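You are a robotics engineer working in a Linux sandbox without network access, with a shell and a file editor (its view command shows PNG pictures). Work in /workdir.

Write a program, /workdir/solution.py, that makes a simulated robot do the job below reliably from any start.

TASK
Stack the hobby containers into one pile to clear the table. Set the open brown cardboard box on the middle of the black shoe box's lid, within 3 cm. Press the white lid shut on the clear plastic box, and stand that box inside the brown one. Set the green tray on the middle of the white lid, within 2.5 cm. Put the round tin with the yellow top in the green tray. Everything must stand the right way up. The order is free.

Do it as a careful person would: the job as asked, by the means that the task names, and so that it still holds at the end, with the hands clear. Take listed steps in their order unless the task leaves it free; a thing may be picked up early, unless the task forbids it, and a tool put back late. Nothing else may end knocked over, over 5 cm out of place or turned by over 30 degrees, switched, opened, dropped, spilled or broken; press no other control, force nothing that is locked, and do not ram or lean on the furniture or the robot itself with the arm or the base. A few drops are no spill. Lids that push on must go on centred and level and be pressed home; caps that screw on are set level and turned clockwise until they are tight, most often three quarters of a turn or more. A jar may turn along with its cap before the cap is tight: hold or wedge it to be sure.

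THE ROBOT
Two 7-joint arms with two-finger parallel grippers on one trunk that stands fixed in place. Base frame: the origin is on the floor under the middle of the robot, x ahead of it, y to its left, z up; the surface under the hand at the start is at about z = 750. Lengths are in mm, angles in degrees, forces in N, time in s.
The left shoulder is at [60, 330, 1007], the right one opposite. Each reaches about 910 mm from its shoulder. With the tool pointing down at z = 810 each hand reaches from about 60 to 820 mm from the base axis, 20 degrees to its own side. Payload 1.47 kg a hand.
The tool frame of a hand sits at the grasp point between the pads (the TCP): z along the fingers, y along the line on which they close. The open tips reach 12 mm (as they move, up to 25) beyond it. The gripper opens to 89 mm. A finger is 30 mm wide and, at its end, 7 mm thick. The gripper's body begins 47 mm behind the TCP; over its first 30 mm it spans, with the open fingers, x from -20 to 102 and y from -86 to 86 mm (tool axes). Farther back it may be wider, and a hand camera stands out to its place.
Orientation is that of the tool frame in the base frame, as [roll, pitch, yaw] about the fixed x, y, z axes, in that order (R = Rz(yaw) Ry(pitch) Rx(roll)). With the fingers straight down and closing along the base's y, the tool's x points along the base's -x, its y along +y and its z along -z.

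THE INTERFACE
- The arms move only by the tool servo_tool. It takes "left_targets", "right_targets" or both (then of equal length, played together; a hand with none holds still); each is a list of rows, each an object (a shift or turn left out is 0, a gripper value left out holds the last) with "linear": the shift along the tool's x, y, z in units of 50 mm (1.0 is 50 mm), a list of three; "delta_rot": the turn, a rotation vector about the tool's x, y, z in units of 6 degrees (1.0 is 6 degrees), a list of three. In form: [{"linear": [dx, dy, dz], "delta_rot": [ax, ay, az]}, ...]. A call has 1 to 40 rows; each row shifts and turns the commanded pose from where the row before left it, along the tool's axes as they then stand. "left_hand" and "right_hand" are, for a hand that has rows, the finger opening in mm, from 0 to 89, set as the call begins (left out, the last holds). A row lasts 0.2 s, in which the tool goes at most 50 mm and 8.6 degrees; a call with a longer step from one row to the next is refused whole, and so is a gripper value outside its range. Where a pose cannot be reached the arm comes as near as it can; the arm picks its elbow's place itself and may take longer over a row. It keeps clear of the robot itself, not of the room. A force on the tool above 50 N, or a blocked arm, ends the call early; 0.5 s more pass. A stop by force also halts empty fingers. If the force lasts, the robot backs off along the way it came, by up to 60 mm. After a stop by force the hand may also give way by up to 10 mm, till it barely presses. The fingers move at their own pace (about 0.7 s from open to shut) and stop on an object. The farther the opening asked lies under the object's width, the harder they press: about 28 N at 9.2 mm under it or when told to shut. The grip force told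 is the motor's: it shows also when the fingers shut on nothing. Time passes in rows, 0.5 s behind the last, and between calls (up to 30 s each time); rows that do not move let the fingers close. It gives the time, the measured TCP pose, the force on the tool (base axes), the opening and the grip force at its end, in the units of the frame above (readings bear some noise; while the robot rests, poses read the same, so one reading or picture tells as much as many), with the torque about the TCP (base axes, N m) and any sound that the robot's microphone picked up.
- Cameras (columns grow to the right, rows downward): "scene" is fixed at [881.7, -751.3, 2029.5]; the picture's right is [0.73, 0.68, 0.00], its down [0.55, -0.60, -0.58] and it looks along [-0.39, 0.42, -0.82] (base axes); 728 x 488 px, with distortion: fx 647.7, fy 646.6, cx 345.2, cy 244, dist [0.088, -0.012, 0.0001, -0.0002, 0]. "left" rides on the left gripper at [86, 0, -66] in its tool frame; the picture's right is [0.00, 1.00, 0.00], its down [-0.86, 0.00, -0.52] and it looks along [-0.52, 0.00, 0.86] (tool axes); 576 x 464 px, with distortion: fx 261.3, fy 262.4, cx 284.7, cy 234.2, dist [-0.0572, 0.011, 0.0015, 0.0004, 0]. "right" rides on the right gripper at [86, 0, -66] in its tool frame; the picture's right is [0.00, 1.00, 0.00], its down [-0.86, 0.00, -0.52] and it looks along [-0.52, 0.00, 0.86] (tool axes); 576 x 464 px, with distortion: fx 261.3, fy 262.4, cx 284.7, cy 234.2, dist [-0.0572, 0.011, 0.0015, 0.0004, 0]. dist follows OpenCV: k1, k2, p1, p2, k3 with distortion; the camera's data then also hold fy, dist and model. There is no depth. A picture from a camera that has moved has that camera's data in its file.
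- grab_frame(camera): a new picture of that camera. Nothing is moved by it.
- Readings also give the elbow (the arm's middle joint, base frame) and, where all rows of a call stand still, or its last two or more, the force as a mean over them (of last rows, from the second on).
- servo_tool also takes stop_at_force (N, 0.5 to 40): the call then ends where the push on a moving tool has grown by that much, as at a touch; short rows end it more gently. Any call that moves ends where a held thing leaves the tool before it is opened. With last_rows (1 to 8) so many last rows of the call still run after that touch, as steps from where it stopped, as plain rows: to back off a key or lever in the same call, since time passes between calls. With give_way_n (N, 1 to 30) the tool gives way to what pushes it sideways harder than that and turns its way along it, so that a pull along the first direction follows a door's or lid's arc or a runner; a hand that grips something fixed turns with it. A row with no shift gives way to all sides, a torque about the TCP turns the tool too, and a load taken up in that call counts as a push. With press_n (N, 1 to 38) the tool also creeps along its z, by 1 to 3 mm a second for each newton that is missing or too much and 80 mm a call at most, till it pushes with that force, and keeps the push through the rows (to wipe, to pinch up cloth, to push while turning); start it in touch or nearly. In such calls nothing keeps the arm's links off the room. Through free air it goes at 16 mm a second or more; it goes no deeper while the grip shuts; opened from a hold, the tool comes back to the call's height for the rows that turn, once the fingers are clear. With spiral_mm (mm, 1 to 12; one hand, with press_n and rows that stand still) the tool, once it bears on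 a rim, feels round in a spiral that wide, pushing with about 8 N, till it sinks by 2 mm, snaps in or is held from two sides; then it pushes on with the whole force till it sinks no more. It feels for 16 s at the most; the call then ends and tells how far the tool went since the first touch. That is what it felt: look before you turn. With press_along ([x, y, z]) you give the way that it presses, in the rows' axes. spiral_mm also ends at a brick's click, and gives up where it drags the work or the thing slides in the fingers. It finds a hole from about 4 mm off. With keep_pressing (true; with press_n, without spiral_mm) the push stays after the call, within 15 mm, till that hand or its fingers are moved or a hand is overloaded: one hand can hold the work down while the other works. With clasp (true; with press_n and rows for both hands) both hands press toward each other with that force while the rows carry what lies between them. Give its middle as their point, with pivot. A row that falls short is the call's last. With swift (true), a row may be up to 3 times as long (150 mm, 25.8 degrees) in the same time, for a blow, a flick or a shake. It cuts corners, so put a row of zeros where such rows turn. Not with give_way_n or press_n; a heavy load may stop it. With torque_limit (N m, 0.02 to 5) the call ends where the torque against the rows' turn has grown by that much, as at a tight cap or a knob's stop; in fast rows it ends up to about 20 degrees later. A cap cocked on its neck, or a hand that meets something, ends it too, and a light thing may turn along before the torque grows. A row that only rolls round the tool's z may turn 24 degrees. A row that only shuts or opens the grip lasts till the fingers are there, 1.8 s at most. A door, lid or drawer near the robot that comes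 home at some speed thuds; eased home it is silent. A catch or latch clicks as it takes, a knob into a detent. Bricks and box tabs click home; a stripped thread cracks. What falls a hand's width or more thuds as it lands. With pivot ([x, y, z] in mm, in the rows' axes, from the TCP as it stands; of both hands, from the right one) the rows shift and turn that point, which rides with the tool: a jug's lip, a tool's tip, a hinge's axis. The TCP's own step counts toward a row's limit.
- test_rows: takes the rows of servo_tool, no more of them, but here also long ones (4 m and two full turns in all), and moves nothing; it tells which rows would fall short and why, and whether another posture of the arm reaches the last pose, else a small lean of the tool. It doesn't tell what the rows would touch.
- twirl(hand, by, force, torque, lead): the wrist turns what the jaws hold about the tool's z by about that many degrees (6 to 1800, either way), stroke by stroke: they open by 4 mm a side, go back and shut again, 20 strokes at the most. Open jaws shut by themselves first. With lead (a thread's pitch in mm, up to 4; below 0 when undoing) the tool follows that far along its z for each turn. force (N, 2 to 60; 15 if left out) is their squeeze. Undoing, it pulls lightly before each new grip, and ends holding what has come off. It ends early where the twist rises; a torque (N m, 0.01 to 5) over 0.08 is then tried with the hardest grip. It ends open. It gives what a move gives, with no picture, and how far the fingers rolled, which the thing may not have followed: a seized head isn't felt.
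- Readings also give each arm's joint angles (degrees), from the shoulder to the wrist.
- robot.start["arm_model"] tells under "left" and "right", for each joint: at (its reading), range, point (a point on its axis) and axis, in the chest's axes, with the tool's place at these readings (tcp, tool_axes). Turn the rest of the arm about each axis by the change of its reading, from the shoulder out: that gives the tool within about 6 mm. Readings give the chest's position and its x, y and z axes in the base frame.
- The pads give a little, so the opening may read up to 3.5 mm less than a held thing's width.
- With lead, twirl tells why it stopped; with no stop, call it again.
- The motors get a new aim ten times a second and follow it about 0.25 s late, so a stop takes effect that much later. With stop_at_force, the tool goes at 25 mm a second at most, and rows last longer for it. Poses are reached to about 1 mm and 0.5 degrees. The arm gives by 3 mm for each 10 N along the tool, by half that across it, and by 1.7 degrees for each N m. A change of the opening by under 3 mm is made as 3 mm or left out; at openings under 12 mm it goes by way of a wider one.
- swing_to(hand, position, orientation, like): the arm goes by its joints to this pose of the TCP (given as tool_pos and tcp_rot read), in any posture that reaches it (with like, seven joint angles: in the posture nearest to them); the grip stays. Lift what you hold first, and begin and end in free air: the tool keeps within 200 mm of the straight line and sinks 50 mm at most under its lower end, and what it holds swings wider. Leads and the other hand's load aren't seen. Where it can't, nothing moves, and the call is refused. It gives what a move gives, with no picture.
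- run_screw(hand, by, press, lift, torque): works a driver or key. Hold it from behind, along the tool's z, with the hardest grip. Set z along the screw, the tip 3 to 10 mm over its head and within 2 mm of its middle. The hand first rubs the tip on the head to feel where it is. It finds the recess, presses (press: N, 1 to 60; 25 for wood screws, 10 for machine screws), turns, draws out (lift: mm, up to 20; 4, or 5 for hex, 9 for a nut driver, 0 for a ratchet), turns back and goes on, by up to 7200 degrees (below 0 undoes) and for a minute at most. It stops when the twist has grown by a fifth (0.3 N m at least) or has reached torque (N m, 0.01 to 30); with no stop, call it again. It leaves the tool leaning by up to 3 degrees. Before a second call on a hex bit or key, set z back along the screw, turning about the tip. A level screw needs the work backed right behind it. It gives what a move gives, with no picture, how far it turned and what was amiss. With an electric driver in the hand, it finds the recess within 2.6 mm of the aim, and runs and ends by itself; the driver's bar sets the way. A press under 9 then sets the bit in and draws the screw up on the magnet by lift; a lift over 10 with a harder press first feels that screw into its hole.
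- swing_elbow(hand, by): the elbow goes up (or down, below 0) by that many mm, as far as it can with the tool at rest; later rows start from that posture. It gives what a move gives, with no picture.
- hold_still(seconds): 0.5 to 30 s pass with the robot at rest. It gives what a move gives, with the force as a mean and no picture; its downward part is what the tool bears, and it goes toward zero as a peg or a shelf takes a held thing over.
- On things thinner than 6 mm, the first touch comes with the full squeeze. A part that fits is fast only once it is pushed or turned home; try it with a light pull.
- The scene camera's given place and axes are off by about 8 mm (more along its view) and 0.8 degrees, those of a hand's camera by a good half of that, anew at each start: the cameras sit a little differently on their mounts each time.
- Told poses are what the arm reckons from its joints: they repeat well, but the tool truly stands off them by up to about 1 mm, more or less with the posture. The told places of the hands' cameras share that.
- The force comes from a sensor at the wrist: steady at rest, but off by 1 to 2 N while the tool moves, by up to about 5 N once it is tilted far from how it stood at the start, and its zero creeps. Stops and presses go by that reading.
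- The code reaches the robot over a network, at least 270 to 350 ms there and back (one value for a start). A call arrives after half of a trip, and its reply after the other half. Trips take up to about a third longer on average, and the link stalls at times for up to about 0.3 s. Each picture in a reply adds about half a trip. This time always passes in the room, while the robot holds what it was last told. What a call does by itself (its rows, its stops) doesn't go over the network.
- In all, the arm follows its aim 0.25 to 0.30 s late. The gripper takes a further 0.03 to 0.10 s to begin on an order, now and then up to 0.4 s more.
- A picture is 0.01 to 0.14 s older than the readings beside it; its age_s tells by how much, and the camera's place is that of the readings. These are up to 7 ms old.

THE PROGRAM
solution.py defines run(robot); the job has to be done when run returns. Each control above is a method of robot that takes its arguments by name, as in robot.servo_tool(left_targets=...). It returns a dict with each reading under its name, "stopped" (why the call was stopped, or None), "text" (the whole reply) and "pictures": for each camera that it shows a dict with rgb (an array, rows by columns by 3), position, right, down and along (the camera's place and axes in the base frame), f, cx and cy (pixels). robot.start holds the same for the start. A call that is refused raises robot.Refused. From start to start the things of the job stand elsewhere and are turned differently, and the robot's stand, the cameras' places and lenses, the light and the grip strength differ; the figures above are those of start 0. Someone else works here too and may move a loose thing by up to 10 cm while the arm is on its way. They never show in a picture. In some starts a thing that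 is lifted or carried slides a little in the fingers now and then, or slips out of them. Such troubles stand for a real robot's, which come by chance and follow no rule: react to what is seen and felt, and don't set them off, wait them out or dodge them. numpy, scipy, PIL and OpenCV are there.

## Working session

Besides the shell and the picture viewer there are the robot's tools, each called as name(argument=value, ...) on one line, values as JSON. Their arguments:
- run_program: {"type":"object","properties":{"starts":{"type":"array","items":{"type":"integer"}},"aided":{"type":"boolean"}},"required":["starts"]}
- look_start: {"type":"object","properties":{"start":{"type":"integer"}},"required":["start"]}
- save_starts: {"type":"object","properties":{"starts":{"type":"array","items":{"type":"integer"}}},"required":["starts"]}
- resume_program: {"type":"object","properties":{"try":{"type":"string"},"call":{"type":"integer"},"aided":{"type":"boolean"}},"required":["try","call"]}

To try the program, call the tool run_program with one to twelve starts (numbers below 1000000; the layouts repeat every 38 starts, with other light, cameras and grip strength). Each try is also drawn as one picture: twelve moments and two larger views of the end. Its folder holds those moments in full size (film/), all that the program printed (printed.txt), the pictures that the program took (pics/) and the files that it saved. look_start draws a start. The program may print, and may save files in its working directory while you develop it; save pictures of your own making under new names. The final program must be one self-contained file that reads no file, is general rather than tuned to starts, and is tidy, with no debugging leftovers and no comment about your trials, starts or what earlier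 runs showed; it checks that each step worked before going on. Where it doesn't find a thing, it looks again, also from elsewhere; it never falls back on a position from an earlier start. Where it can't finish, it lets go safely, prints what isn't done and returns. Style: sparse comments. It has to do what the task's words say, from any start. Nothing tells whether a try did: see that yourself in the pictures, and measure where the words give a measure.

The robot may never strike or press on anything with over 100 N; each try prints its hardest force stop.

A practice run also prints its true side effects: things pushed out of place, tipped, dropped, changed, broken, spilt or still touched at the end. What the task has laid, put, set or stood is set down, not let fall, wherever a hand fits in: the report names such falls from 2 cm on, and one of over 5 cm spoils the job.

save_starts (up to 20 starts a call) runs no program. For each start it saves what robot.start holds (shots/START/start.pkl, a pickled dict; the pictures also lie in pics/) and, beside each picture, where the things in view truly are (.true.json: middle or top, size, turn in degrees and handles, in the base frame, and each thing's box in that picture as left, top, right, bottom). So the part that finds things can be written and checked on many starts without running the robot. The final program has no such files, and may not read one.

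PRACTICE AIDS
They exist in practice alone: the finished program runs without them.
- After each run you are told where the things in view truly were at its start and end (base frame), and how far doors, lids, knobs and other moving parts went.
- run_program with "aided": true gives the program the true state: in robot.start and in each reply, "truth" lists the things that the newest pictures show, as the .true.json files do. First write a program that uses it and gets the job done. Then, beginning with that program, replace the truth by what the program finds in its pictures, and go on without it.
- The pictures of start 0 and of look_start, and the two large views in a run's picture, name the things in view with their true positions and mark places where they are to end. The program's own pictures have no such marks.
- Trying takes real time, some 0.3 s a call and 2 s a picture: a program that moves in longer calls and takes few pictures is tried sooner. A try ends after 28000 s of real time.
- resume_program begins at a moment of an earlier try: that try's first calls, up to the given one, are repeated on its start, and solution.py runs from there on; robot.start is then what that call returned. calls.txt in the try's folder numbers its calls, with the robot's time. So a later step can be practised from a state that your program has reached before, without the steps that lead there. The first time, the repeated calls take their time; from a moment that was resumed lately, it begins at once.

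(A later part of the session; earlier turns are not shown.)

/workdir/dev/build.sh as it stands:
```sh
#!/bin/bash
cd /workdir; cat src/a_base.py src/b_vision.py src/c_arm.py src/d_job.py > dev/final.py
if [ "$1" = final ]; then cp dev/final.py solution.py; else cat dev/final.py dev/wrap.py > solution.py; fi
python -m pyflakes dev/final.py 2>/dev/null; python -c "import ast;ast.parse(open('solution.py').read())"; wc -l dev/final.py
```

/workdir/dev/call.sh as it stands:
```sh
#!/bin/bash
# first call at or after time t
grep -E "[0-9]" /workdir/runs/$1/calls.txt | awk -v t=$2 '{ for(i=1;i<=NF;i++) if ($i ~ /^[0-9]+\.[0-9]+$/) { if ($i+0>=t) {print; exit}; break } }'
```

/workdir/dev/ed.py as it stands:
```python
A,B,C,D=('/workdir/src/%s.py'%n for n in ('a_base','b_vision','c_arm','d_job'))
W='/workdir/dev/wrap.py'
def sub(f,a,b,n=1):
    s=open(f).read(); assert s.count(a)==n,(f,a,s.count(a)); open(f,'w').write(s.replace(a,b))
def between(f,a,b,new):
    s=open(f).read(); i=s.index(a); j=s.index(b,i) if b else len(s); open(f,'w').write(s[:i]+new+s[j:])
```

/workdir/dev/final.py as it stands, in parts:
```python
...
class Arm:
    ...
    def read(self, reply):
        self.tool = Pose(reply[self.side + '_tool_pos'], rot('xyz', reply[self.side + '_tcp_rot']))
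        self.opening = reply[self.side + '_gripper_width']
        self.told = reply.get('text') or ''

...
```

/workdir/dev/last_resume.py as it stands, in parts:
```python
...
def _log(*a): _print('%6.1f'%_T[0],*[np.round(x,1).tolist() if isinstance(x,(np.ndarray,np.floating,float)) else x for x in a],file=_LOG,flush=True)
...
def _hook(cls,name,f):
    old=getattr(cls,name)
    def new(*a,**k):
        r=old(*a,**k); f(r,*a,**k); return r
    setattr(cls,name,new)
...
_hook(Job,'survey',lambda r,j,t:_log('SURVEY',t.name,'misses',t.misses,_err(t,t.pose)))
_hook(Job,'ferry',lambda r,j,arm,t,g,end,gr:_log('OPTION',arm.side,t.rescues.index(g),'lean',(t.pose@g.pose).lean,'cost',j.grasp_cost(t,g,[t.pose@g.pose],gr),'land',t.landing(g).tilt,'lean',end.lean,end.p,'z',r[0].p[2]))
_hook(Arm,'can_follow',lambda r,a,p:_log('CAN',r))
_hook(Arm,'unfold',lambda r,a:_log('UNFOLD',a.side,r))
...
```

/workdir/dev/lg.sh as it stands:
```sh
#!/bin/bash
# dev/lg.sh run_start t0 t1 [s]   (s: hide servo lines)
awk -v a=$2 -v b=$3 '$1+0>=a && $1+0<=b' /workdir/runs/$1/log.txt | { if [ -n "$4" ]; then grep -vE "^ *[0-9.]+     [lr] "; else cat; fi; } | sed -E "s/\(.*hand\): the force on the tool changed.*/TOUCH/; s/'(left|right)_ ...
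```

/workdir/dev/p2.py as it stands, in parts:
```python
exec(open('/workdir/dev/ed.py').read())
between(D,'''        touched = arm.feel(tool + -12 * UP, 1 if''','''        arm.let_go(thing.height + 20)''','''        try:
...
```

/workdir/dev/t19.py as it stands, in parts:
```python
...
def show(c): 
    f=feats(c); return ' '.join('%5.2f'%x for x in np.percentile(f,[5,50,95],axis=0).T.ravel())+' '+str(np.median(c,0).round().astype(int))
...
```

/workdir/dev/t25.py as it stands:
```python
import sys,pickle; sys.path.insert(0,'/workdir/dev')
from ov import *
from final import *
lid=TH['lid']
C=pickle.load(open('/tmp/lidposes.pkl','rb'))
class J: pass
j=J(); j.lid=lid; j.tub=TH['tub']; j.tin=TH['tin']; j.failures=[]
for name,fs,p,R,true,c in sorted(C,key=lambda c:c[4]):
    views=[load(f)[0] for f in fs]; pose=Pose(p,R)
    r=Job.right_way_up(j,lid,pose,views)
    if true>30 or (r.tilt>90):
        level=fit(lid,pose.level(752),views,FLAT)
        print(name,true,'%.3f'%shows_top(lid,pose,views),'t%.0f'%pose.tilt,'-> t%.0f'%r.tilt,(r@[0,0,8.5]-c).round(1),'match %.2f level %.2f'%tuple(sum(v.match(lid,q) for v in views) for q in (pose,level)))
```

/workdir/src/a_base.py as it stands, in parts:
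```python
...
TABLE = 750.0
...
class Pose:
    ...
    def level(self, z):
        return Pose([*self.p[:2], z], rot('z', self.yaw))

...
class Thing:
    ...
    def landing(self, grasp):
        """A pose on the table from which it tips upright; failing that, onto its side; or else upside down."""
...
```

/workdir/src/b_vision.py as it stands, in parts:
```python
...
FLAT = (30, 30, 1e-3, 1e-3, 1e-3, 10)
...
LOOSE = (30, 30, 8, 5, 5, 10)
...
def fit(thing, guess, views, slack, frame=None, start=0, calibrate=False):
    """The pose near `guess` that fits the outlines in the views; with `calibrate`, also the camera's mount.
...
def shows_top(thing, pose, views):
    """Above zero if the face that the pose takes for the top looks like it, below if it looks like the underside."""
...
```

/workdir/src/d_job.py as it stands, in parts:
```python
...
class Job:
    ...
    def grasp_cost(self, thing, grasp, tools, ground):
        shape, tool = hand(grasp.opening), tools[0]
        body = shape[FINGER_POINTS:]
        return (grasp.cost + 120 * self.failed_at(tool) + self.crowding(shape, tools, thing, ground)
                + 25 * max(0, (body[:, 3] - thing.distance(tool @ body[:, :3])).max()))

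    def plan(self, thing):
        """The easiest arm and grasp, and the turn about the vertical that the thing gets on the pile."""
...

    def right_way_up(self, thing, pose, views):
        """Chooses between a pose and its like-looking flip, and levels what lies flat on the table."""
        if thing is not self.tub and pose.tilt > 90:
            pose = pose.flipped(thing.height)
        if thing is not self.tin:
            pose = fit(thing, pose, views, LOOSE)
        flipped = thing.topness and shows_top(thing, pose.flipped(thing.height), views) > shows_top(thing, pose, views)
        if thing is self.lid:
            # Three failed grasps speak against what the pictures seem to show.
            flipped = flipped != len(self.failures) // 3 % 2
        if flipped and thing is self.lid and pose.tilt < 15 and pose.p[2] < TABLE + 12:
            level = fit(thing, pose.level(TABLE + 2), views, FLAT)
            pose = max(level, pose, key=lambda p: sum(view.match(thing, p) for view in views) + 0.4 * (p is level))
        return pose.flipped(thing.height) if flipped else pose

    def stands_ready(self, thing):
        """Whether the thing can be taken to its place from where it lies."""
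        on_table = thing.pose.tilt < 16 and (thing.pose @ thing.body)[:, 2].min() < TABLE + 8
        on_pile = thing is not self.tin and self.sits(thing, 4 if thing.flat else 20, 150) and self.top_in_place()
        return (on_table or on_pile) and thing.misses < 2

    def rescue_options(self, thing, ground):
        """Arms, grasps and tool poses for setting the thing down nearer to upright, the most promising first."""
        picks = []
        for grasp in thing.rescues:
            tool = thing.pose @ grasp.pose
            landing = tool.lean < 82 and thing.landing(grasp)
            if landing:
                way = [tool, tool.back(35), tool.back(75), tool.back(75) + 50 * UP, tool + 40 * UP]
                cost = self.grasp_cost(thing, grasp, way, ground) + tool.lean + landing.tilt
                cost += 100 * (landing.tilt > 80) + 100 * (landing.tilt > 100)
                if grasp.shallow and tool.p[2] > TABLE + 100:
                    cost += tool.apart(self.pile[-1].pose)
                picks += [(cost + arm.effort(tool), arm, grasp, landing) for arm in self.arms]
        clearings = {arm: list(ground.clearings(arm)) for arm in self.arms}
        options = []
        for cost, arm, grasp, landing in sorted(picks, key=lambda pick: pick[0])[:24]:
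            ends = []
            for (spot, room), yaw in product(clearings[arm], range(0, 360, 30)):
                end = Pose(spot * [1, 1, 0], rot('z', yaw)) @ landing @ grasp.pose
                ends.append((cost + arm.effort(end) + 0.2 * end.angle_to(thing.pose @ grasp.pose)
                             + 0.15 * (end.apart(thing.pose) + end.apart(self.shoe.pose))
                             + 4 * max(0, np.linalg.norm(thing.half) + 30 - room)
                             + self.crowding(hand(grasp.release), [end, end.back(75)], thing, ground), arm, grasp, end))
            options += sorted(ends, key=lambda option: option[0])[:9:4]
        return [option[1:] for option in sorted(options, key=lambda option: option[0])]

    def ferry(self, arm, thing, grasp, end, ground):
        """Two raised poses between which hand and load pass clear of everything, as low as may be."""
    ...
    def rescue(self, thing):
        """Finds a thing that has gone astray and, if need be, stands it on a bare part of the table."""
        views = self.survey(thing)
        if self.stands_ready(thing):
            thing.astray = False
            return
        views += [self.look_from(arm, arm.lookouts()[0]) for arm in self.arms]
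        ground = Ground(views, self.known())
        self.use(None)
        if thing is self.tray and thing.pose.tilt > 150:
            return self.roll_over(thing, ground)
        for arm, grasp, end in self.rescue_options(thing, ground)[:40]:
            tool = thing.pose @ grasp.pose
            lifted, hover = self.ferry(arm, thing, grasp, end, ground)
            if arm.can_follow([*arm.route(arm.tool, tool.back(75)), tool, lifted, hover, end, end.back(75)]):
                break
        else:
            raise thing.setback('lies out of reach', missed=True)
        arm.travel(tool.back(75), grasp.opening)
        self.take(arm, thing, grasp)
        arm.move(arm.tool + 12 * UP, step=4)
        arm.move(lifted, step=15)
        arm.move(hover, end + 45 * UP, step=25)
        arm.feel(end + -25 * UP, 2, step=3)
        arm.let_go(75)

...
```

```bash
cd /workdir && cat > /tmp/ed5.py <<'EOF'
exec(open('/workdir/dev/ed.py').read())
s=open(D).read()
a=s.index('    def right_way_up('); b=s.index('    def stands_ready(')
new='''    def right_way_up(self, thing, pose, views):
        """Chooses between a pose and its like-looking flip."""
        if thing is not self.tub and pose.tilt > 90:
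            pose = pose.flipped(thing.height)
        if thing is not self.tin:
            pose = fit(thing, pose, views, LOOSE)
        other = pose.flipped(thing.height)
        flipped = thing.topness is not None and shows_top(thing, other, views) > shows_top(thing, pose, views)
        # Three failed grasps of the lid speak against what the pictures seem to show.
        if flipped == (thing is self.lid and len(self.failures) // 3 % 2):
            return pose
        # The shaded wall of an upturned lid makes it look raised and tilted.
        if thing is self.lid and pose.p[2] < TABLE + 10:
            return fit(thing, pose.level(TABLE + 2), views, FLAT).flipped(thing.height)
        return other

'''
open(D,'w').write(s[:a]+new+s[b:])

sub(D,'''        """Arms, grasps and tool poses for setting the thing down nearer to upright, the most promising first."""''',
'''        """Costs, arms, grasps and tool poses for setting the thing down nearer to upright, the cheapest first."""''')
sub(D,'''        return [option[1:] for option in sorted(options, key=lambda option: option[0])]
''','''        return sorted(options, key=lambda option: option[0])
''')
sub(D,'''        for arm, grasp, end in self.rescue_options(thing, ground)[:40]:
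            tool = thing.pose @ grasp.pose
            lifted, hover = self.ferry(arm, thing, grasp, end, ground)
''','''        plans = [(cost, arm, grasp, *self.ferry(arm, thing, grasp, end, ground), end)
                 for cost, arm, grasp, end in self.rescue_options(thing, ground)[:40]]
        for _, arm, grasp, lifted, hover, end in sorted(plans, key=lambda plan: plan[0] + 0.6 * plan[3].p[2]):
            tool = thing.pose @ grasp.pose
''')
sub(W,'''_hook(Job,'ferry',lambda r,j,arm,t,g,end,gr:_log('OPTION',arm.side,t.rescues.index(g),'lean',(t.pose@g.pose).lean,'cost',j.grasp_cost(t,g,[t.pose@g.pose],gr),'land',t.landing(g).tilt,'lean',end.lean,end.p,'z',r[0].p[2]))
_hook(Arm,'can_follow',lambda r,a,p:_log('CAN',r))''','''_hook(Arm,'can_follow',lambda r,a,p:_log('OPTION',a.side,'lean',p[-5].lean,p[-5].p,'z',p[-4].p[2],'end lean',p[-2].lean,p[-2].p,'CAN',r))''')
EOF
python /tmp/ed5.py && dev/build.sh && python dev/t25.py | awk '$2>90' | cut -c1-60 | tail -27; cat dev/res.py; cat dev/t16.py | head -30
```

```text
1470 dev/final.py
032_2 170 -0.150 t10 -> t169 [0.2 0.3 2.2] match 2.61 level 
041_17 174 -0.193 t6 -> t174 [0.1 0.3 2.5] match 0.91 level 
072_214 175 -0.020 t13 -> t180 [ 0.8 -1.7  4.5] match 2.46 l
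072_214 175 -0.020 t13 -> t180 [-0.1 -1.7  4.5] match 2.49 l
072_214 175 -0.022 t13 -> t180 [ 1.  -0.9  4.5] match 2.56 l
072_214 176 -0.016 t12 -> t180 [ 1.  -0.7  5.5] match 2.49 l
072_214 176 -0.015 t12 -> t180 [-0.  -1.   6.5] match 2.40 l
072_214 176 -0.013 t12 -> t180 [ 0.3 -1.7  6.5] match 2.56 l
033_6 179 -0.148 t2 -> t180 [-0.6  1.   0.5] match 2.65 leve
041_17 179 -0.151 t2 -> t180 [0.5 1.  0.5] match 2.52 level 
033_4 180 -0.164 t1 -> t180 [-0.5 -0.5  2.5] match 2.64 leve
033_7 180 -0.117 t0 -> t180 [0.7 0.6 2.5] match 2.42 level 1
041_17 180 -0.201 t1 -> t180 [0.5 0.2 2.5] match 2.62 level 
041_17 180 -0.108 t1 -> t180 [-0.   0.3  2.5] match 2.60 lev
041_17 180 -0.154 t1 -> t180 [ 0.1 -0.   2.5] match 1.79 lev
041_17 180 -0.124 t1 -> t180 [0.8 1.5 1.5] match 1.71 level 
041_17 180 -0.132 t1 -> t180 [0.7 1.1 2.5] match 2.62 level 
041_17 180 -0.135 t0 -> t180 [1.1 1.6 2.5] match 2.55 level 
041_36 180 -0.136 t0 -> t180 [ 0.  -0.3  2.5] match 2.61 lev
066_207 180 -0.169 t0 -> t180 [-0.7 -0.2  2.5] match 1.81 le
072_214 180 -0.065 t6 -> t180 [-0.9 -1.3  2.5] match 2.39 le
072_214 180 -0.079 t3 -> t180 [ 0.  -0.2  2.5] match 2.61 le
072_214 180 -0.070 t6 -> t180 [-0.1 -0.4  2.5] match 2.37 le
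072_214 180 -0.068 t5 -> t180 [-0.3 -0.4  2.5] match 2.38 le
072_214 180 -0.106 t1 -> t180 [ 0.7 -1.2  2.5] match 2.51 le
072_214 180 -0.099 t1 -> t180 [ 0.2 -1.2  2.5] match 2.47 le
072_214 180 -0.083 t6 -> t180 [-0.  -1.2  2.5] match 2.37 le
"""res.py RUN_START time 'pile,names' [only_thing]: builds a solution.py that resumes the job with the next thing astray."""
import sys,re,subprocess
run,T,pile=sys.argv[1],float(sys.argv[2]),[n for n in sys.argv[3].split(',') if n]; only=sys.argv[4] if len(sys.argv)>4 else None
L=open(f'/workdir/runs/{run}/log.txt').read()
M={m[0]:eval(m[1]) for m in re.findall(r'CAL (\w+) (\[.*?\])',L)}
P={m[1]:(eval(m[2]),float(m[3])) for m in re.findall(r'([\d.]+) (?:SEE|FOLLOW) \d+ \w+ ([a-z ]+) [\d.]+ (\[.*?\]) y(\S+)',L) if float(m[0])<=T}
subprocess.run('/workdir/dev/build.sh'); subprocess.run(['/workdir/dev/call.sh',run,str(T)])
open('/workdir/solution.py','a').write(f'''
def _job(robot):
    st=robot.start
    if 'arm_model' not in st: st['arm_model']={{s:{{'point':[[60,g*330,0]]}} for s,g in (('left',1),('right',-1))}}
    job=Job(robot); job.right.mount[:],job.left.mount[:]={M['right']},{M['left']}
    _log('CAL right',{M['right']}); _log('CAL left',{M['left']})
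    for a in job.arms: a.grip(89); a.cramped=True; a.park()
    for t in job.things:
        if t.name in {P}: p,y={P}[t.name]; t.pose=Pose(p,rot('z',y)); _log('SEE 0 old',t.name,'1.00',_err(t,t.pose))
    job.pile=[job.shoe]+[getattr(job,n) for n in {pile}]
    for t in job.pile[1:]: t.placed=True
    if {only!r}:
        t=getattr(job,{only!r}); t.astray=True; t.pose=t.pose or Pose([500,0,750])
        for k in range(6):
            try: job.rescue(t)
            except Setback as e: print('Trying again',e); job.recover()
            if not t.astray: break
        return
    job.things[len(job.pile)].astray=True; job.disturbed=True; job.STEPS=16
    try: job.work(); print('complete')
    except Unfinished as e: print('Stopped',e)
    job.clear_hands()
_run=_job
''')
"""slides between take and put (from the truth), and slips, per thing"""
import sys; sys.path.insert(0,'/workdir/dev')
from ov import *
import glob,re,collections
SH={t.name:k for k,t in TH.items()}; out=collections.defaultdict(list)
for d in sorted(glob.glob('/workdir/runs/02[4-7]_*')+glob.glob('/workdir/runs/039_*')+glob.glob('/workdir/runs/04*')):
    try: L=open(d+'/log.txt').read()
    except: continue
    prone='slipped' in L; cur=None
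    for l in L.split('\n'):
        m=re.search(r'TRACK (\d+) (take|put|pick|\w+) ([a-z ]+) [\d.]+ ',l)
        if m:
            D=pickle.load(open(glob.glob(d+'/s%03d_*'%int(m[1]))[0],'rb')); t={x['name']:x for x in D['truth']}.get(NAMES[m[3]])
            if not t: continue
            rel=(np.array(t['centre'])-D['p'])@D['R']
            if m[2]!='put': cur=(SH[m[3]],rel,t['tilt'])
            elif cur: out[cur[0],prone].append('%.0f/%.0f'%((rel-cur[1])[2],t['tilt'])); cur=None
        elif 'slipped out' in l and cur: out[cur[0],prone].append('X'); cur=None
for k in sorted(out): v=out[k]; print(k,len(v),'slips',v.count('X'),' '.join(x for x in v if x!='X'))
```

```bash
cd /workdir && python dev/res.py 072_start214 252.5 'box,tub'
```

```text
1470 dev/final.py
129 252.5 s servo_tool
```

resume_program(try="072_start214", call=129, aided=true)

```text
start 214: the program ran to its end; ended at 816 s after 249 calls; force stops 0; side effects: none; picture: runs/073_start214/film.png
truly, at the start (base frame, mm): kit box middle [409.0, 497.0, 768.0], turned 2.0 degrees; box lid middle [390.0, 50.0, 852.0], turned 0.0 degrees; lidded parts box middle [324.0, -454.0, 780.0], turned -94.0 degrees; kit box top [409.0, 497.0, 751.0], turned 2.0 degrees; parts tray middle [470.0, -348.0, 758.0], turned 0.0 degrees; lid middle [460.0, -180.0, 763.0], turned -90.0 degrees; tin of beeswax middle [495.0, 273.0, 762.0], turned -158.0 degrees; parts tray top [470.0, -348.0, 751.0], turned 0.0 degrees; shoe box middle [390.0, 50.0, 808.0], turned 0.0 degrees; plywood sheet middle [675.0, -335.0, 751.0], turned -8.0 degrees; display base middle [605.0, -555.0, 756.0], turned -90.0 degrees; hub disc middle [716.0, -305.0, 751.0], turned -8.0 degrees; front bumper middle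 [593.0, 27.0, 751.0], turned -12.0 degrees; side panel middle [685.0, 140.0, 807.0], turned 18.0 degrees; rear bumper middle [617.0, 60.0, 751.0], turned -49.0 degrees; hub disc middle [636.0, 83.0, 751.0], turned -25.0 degrees
truly, at the end (base frame, mm): kit box middle [390.0, 52.0, 888.0], turned -90.0 degrees; box lid middle [390.0, 50.0, 852.0], turned 0.0 degrees; lidded parts box middle [389.0, 45.0, 902.0], turned -179.0 degrees; parts tray middle [389.0, 45.0, 948.0], turned 1.0 degrees; lid middle [389.0, 45.0, 931.0], turned -179.0 degrees; tin of beeswax middle [389.0, 44.0, 954.0], turned 128.0 degrees; parts tray top [389.0, 45.0, 941.0], turned 1.0 degrees; display base middle [605.0, -555.0, 756.0], turned -90.0 degrees
Trying again: the white lid slipped out.
Trying again: the green tray slipped out.
complete
```

```bash
cd /workdir; dev/lg.sh 073_start214 0 2000 s | grep -E "SURVEY|SAY|OPT|RESC|TAKE|LEVEL|NUDGE" | head -60; python dev/res.py 072_start216 487.6 'box,tub'
```

```text
 421.2 SURVEY white lid misses 0 [264.2, 303.8, 769.0] y25.2 t180.0 ERR [1.2, 0.8, 2.5] 0.2 (true t180)
 440.9 OPTION left lean 64.0 [298.0, 266.7, 783.2] z 874.6 end lean 60.3 [334.9, 494.5, 824.6] CAN True
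 469.4 SAY Trying again: the white lid slipped out.
 499.0 SURVEY white lid misses 0 [247.6, 362.1, 769.0] y-174.6 t180.0 ERR [0.5, -1.0, 2.5] 0.4 (true t180)
 519.0 OPTION left lean 56.0 [330.0, 383.6, 785.1] z 903.6 end lean 53.8 [318.3, 482.1, 803.6] CAN True
 583.6 SURVEY white lid misses 0 [390.6, 511.4, 756.1] y-130.5 t3.7 ERR [0.7, 0.8, 1.6] -0.5 (true t3)
 650.6 NUDGE (1, -1)
 659.6 LEVEL 4.5
 668.1 LEVEL 3.5
 697.3 SAY Trying again: the green tray slipped out.
 724.2 SURVEY green tray misses 0 [514.7, -428.8, 755.8] y173.7 t6.6 ERR [0.8, 0.4, -1.3] -0.3 (true t6)
 812.6 SAY complete
1470 dev/final.py
213 487.6 s servo_tool
```

```bash
cd /workdir && dev/lg.sh 073_start214 440 475; dev/lg.sh 073_start214 519 560;  dev/lg.sh 073_start214 640 672
```

```text
 440.9 r 12 [339.8, -450.2, 1099.7] [179.9, -0.2, 0.0] F [0.1, 0.0, -0.3] w 88.9 
 440.9 OPTION left lean 64.0 [298.0, 266.7, 783.2] z 874.6 end lean 60.3 [334.9, 494.5, 824.6] CAN True
 450.5 l 34 {h: 28.0} [357.7, 295.3, 816.1] [179.8, -64.1, -154.6] F [-0.4, -1.2, 0.0] w 27.6 
 451.7 l 2 [358.3, 294.4, 815.3] [179.7, -64.1, -154.6] F [-0.4, -1.1, -0.1] w 27.6 
 456.4 l 19 {'saf': 3} [297.7, 266.3, 783.4] [-179.1, -64.1, -155.6] F [0.1, -1.1, -0.2] w 27.6 
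 458.2 l 3 {h: 0.0} [297.7, 266.3, 783.7] [-179.1, -63.5, -155.6] F [-0.02, -1.11, -0.28] w 3.1 
 459.9 l 4 [298.7, 266.7, 794.9] [-179.1, -63.6, -155.7] F [-0.1, -1.0, -0.6] w 2.9 
 462.1 l 7 [311.4, 262.8, 875.0] [179.9, -64.1, -154.8] F [-0.2, -1.4, -0.7] w 2.9 
 469.4 l 40 [327.3, 417.4, 874.8] [-179.9, 19.0, 27.8] F [0.1, -0.3, 0.6] w 0.0 row 33 (left hand): the held thing left the tool; the commanded 
 469.4 SAY Trying again: the white lid slipped out.
 471.2 l 3 {h: 28.0} [327.1, 417.3, 874.8] [-180.0, 19.0, 27.7] F [0.04, -0.26, 0.57] w 28.1 
 473.4 l 7 [349.1, 428.6, 945.8] [-180.0, 19.0, 27.7] F [0.1, -0.2, 0.2] w 28.1 
 473.4 LETGO
 519.0 r 12 [340.4, -450.0, 1099.9] [-179.7, -0.2, 0.0] F [0.3, -0.1, -0.2] w 88.9 
 519.0 OPTION left lean 56.0 [330.0, 383.6, 785.1] z 903.6 end lean 53.8 [318.3, 482.1, 803.6] CAN True
 525.4 l 18 {h: 28.0} [322.9, 444.1, 827.2] [179.6, -56.4, -84.4] F [-1.4, -0.5, 0.2] w 28.1 
 526.6 l 2 [323.8, 444.6, 826.4] [-179.8, -55.6, -84.8] F [-1.4, -0.6, 0.3] w 28.1 
 531.2 l 19 {'saf': 3} [330.1, 383.8, 785.4] [179.8, -56.0, -84.3] F [-1.2, -0.5, 0.4] w 28.1 
 533.1 l 3 {h: 0.0} [330.1, 383.9, 785.4] [179.9, -56.0, -84.3] F [-1.19, -0.47, 0.51] w 2.9 
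 534.7 l 4 [330.4, 384.2, 797.3] [179.9, -56.0, -84.4] F [-1.1, -0.5, -0.3] w 2.9 
 537.4 l 9 [329.1, 383.5, 904.2] [179.9, -56.0, -84.4] F [-1.5, -0.4, -0.2] w 3.1 
 546.2 l 40 [318.7, 482.0, 866.3] [-179.8, 54.0, 120.1] F [-0.9, -0.3, 0.3] w 2.9 
 547.5 l 2 [318.6, 482.0, 847.5] [-179.8, 54.0, 120.1] F [-1.3, -0.2, 0.3] w 2.9 
 551.7 l 23 {'saf': 2} [318.5, 481.1, 801.4] [-179.8, 54.0, 120.6] F [-1.6, -0.4, 0.7] w 3.1 row 17 TOUCH
 553.6 l 3 {h: 28.0} [319.4, 481.4, 801.5] [-179.8, 54.0, 120.6] F [-1.6, -0.31, 0.38] w 28.1 
 555.6 l 6 [288.2, 534.0, 845.6] [-179.8, 54.0, 120.6] F [-1.4, -0.2, 0.6] w 28.1 
 555.6 LETGO
 642.6 r 8 {h: 0.0} [393.0, 129.9, 992.0] [-179.6, -0.1, 0.2] F [0.0, 0.0, 0.1] w 0.0 
 645.3 r 9 {'saf': 3} [392.2, 130.1, 951.7] [180.0, -0.3, -0.2] F [0.1, -0.1, 0.1] w 0.0 
 648.5 r 12 {'saf': 8} [392.2, 107.2, 951.7] [179.8, 0.1, -0.2] F [0.0, 0.1, 0.0] w 0.0 
 650.6 r 6 [393.4, 129.7, 992.3] [179.9, 0.2, 0.3] F [0.1, -0.4, 0.2] w 0.0 
 650.6 NUDGE (1, -1)
 653.0 r 8 [394.1, 59.6, 1115.5] [-179.8, -0.2, 49.5] F [0.2, -0.1, 0.3] w 0.0 
 653.0 SEE 53 inspect white lid 0.99 [389.4, 45.0, 923.9] y-179.9 t1.0 ERR [0.4, -0.0, -0.6] 0.1 (true t0)
 655.5 r 6 {h: 0.0} [389.6, 44.8, 996.7] [-180.0, 0.1, 90.0] F [0.1, -0.3, 0.2] w 0.0 
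 656.9 r 3 [389.3, 45.7, 975.5] [-180.0, 0.1, 89.9] F [0.1, 0.0, 0.2] w 0.0 
 659.6 r 13 {'saf': 2} [389.8, 45.6, 961.4] [-180.0, 0.1, 89.9] F [-0.1, 0.0, 0.8] w 0.0 row 10 TOUCH
 659.6 LEVEL 4.5
 662.1 r 8 {'press_n': 20} [390.9, 47.5, 959.8] [179.5, -0.1, 89.9] F [-2.28, -3.37, 16.8] w 0.0 ['heard: snap']
 664.1 r 6 [389.4, 45.7, 979.4] [179.9, 0.0, 90.4] F [0.0, 0.1, 0.1] w 0.0 
 665.5 r 3 [389.7, 44.6, 973.3] [180.0, 0.0, 89.9] F [0.1, -0.1, 0.4] w 0.0 
 668.1 r 11 {'saf': 2} [389.7, 45.1, 960.4] [180.0, 0.0, 89.9] F [0.0, 0.1, 0.8] w 0.0 row 9 TOUCH
 668.1 LEVEL 3.5
 669.7 r 4 [389.3, 44.7, 996.7] [179.9, 0.0, 90.3] F [-0.2, 0.1, -0.1] w 0.0 
 671.8 r 6 [391.7, 47.2, 1105.5] [-179.9, -0.1, 48.5] F [0.1, 0.1, 0.0] w 0.0 
 671.8 FOLLOW 54 inspect white lid 1.00 [389.8, 45.4, 922.0] y-179.3 t0.0 ERR [-0.8, -0.4, -0.5] -0.3 (true t0)
```

resume_program(try="072_start216", call=213, aided=true)

```text
start 216: the program ran to its end; ended at 720 s after 112 calls; force stops 0; side effects: none; picture: runs/074_start216/film.png
truly, at the start (base frame, mm): kit box middle [393.0, 557.0, 768.0], turned 21.0 degrees; box lid middle [440.0, 50.0, 852.0], turned 0.0 degrees; lidded parts box middle [422.0, -467.0, 780.0], turned 166.0 degrees; kit box top [393.0, 557.0, 751.0], turned 21.0 degrees; parts tray middle [849.0, -201.0, 758.0], turned 0.0 degrees; lid middle [510.0, -180.0, 763.0], turned -90.0 degrees; tin of beeswax middle [642.0, 264.0, 762.0], turned -4.0 degrees; parts tray top [849.0, -201.0, 751.0], turned 0.0 degrees; shoe box middle [440.0, 50.0, 808.0], turned 0.0 degrees
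truly, at the end (base frame, mm): kit box middle [441.0, 60.0, 888.0], turned -89.0 degrees; box lid middle [440.0, 50.0, 852.0], turned 0.0 degrees; lidded parts box middle [440.0, 53.0, 902.0], turned 1.0 degrees; parts tray middle [440.0, 52.0, 947.0], turned 1.0 degrees; lid middle [440.0, 53.0, 931.0], turned 1.0 degrees; tin of beeswax middle [442.0, 53.0, 953.0], turned -123.0 degrees; parts tray top [440.0, 52.0, 941.0], turned 1.0 degrees
complete
```

```bash
cd /workdir; dev/lg.sh 074_start216 0 2000 s | grep -E "SURVEY|SAY|OPT|RESC|TAKE|LEVEL|NUDGE|white lid" | head -60
```

```text
 497.7 SEE 0 old white lid 1.00 [509.4, -180.0, 754.7] y-90.0 t0.0 ERR [45.3, -206.5, -170.8] -81.0 (true t16)
 510.6 SEARCH 0 white lid 0.92 [496.5, 29.2, 941.3] y-9.4 t167.4 ERR [-1.7, -0.7, -1.0] -0.4 (true t16)
 531.4 SEARCH 3 white lid 0.94 [496.1, 32.0, 929.2] y-8.3 t24.4 ERR [0.7, -2.2, 2.9] 0.7 (true t16)
 531.4 SURVEY white lid misses 0 [495.8, 33.2, 925.2] y-8.6 t16.5 ERR [0.0, 0.1, -0.6] 0.4 (true t16)
 543.3 SEE 6 inspect white lid 0.84 [494.8, 31.9, 925.0] y-8.4 t16.0 ERR [-0.8, -1.3, -0.8] 0.6 (true t16)
 543.3 PLAN white lid left [0.0, 42.5, 38.0] head -9.5 tilt 0.0
 551.2 SEE 7 confirm white lid 0.99 [496.1, 32.7, 925.0] y-8.6 t16.8 ERR [0.4, -0.3, -0.9] 0.4 (true t16)
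 553.8 SEE 8 confirm white lid 0.97 [496.5, 32.8, 925.6] y-8.9 t16.7 ERR [0.8, -0.2, -0.2] 0.1 (true t16)
 561.9 TRACK 9 take white lid 0.92 [496.6, 31.8, 925.4] y-9.3 t16.4 ERR [0.8, -0.2, -0.4] -0.3 (true t16)
 567.5 TRACK 10 put white lid 0.91 [439.0, -20.6, 986.4] y1.6 t0.7 ERR [1.1, -1.6, -1.1] -0.4 (true t0)
 586.4 SEE 11 inspect white lid 1.00 [435.7, 65.5, 931.2] y1.3 t8.8 ERR [-0.6, -1.2, -0.4] -0.7 (true t11)
 598.4 NUDGE (1, 1)
 600.9 SEE 12 inspect white lid 0.94 [439.9, 51.4, 923.5] y0.7 t0.8 ERR [0.0, -1.6, 0.0] -0.3 (true t0)
 608.2 LEVEL 4.4
 619.2 LEVEL 3.1
 623.3 FOLLOW 13 inspect white lid 1.00 [439.6, 52.1, 922.0] y0.9 t0.0 ERR [-0.4, -0.8, -0.5] -0.1 (true t0)
 655.7 FOLLOW 19 put white lid 0.00 NONE
 669.5 FOLLOW 20 inspect white lid 0.78 [439.8, 51.9, 922.0] y1.0 t0.0 ERR [-0.3, -1.1, -0.5] 0.0 (true t0)
 716.6 SAY complete
```

```bash
cd /workdir && dev/build.sh
```

```text
1470 dev/final.py
```

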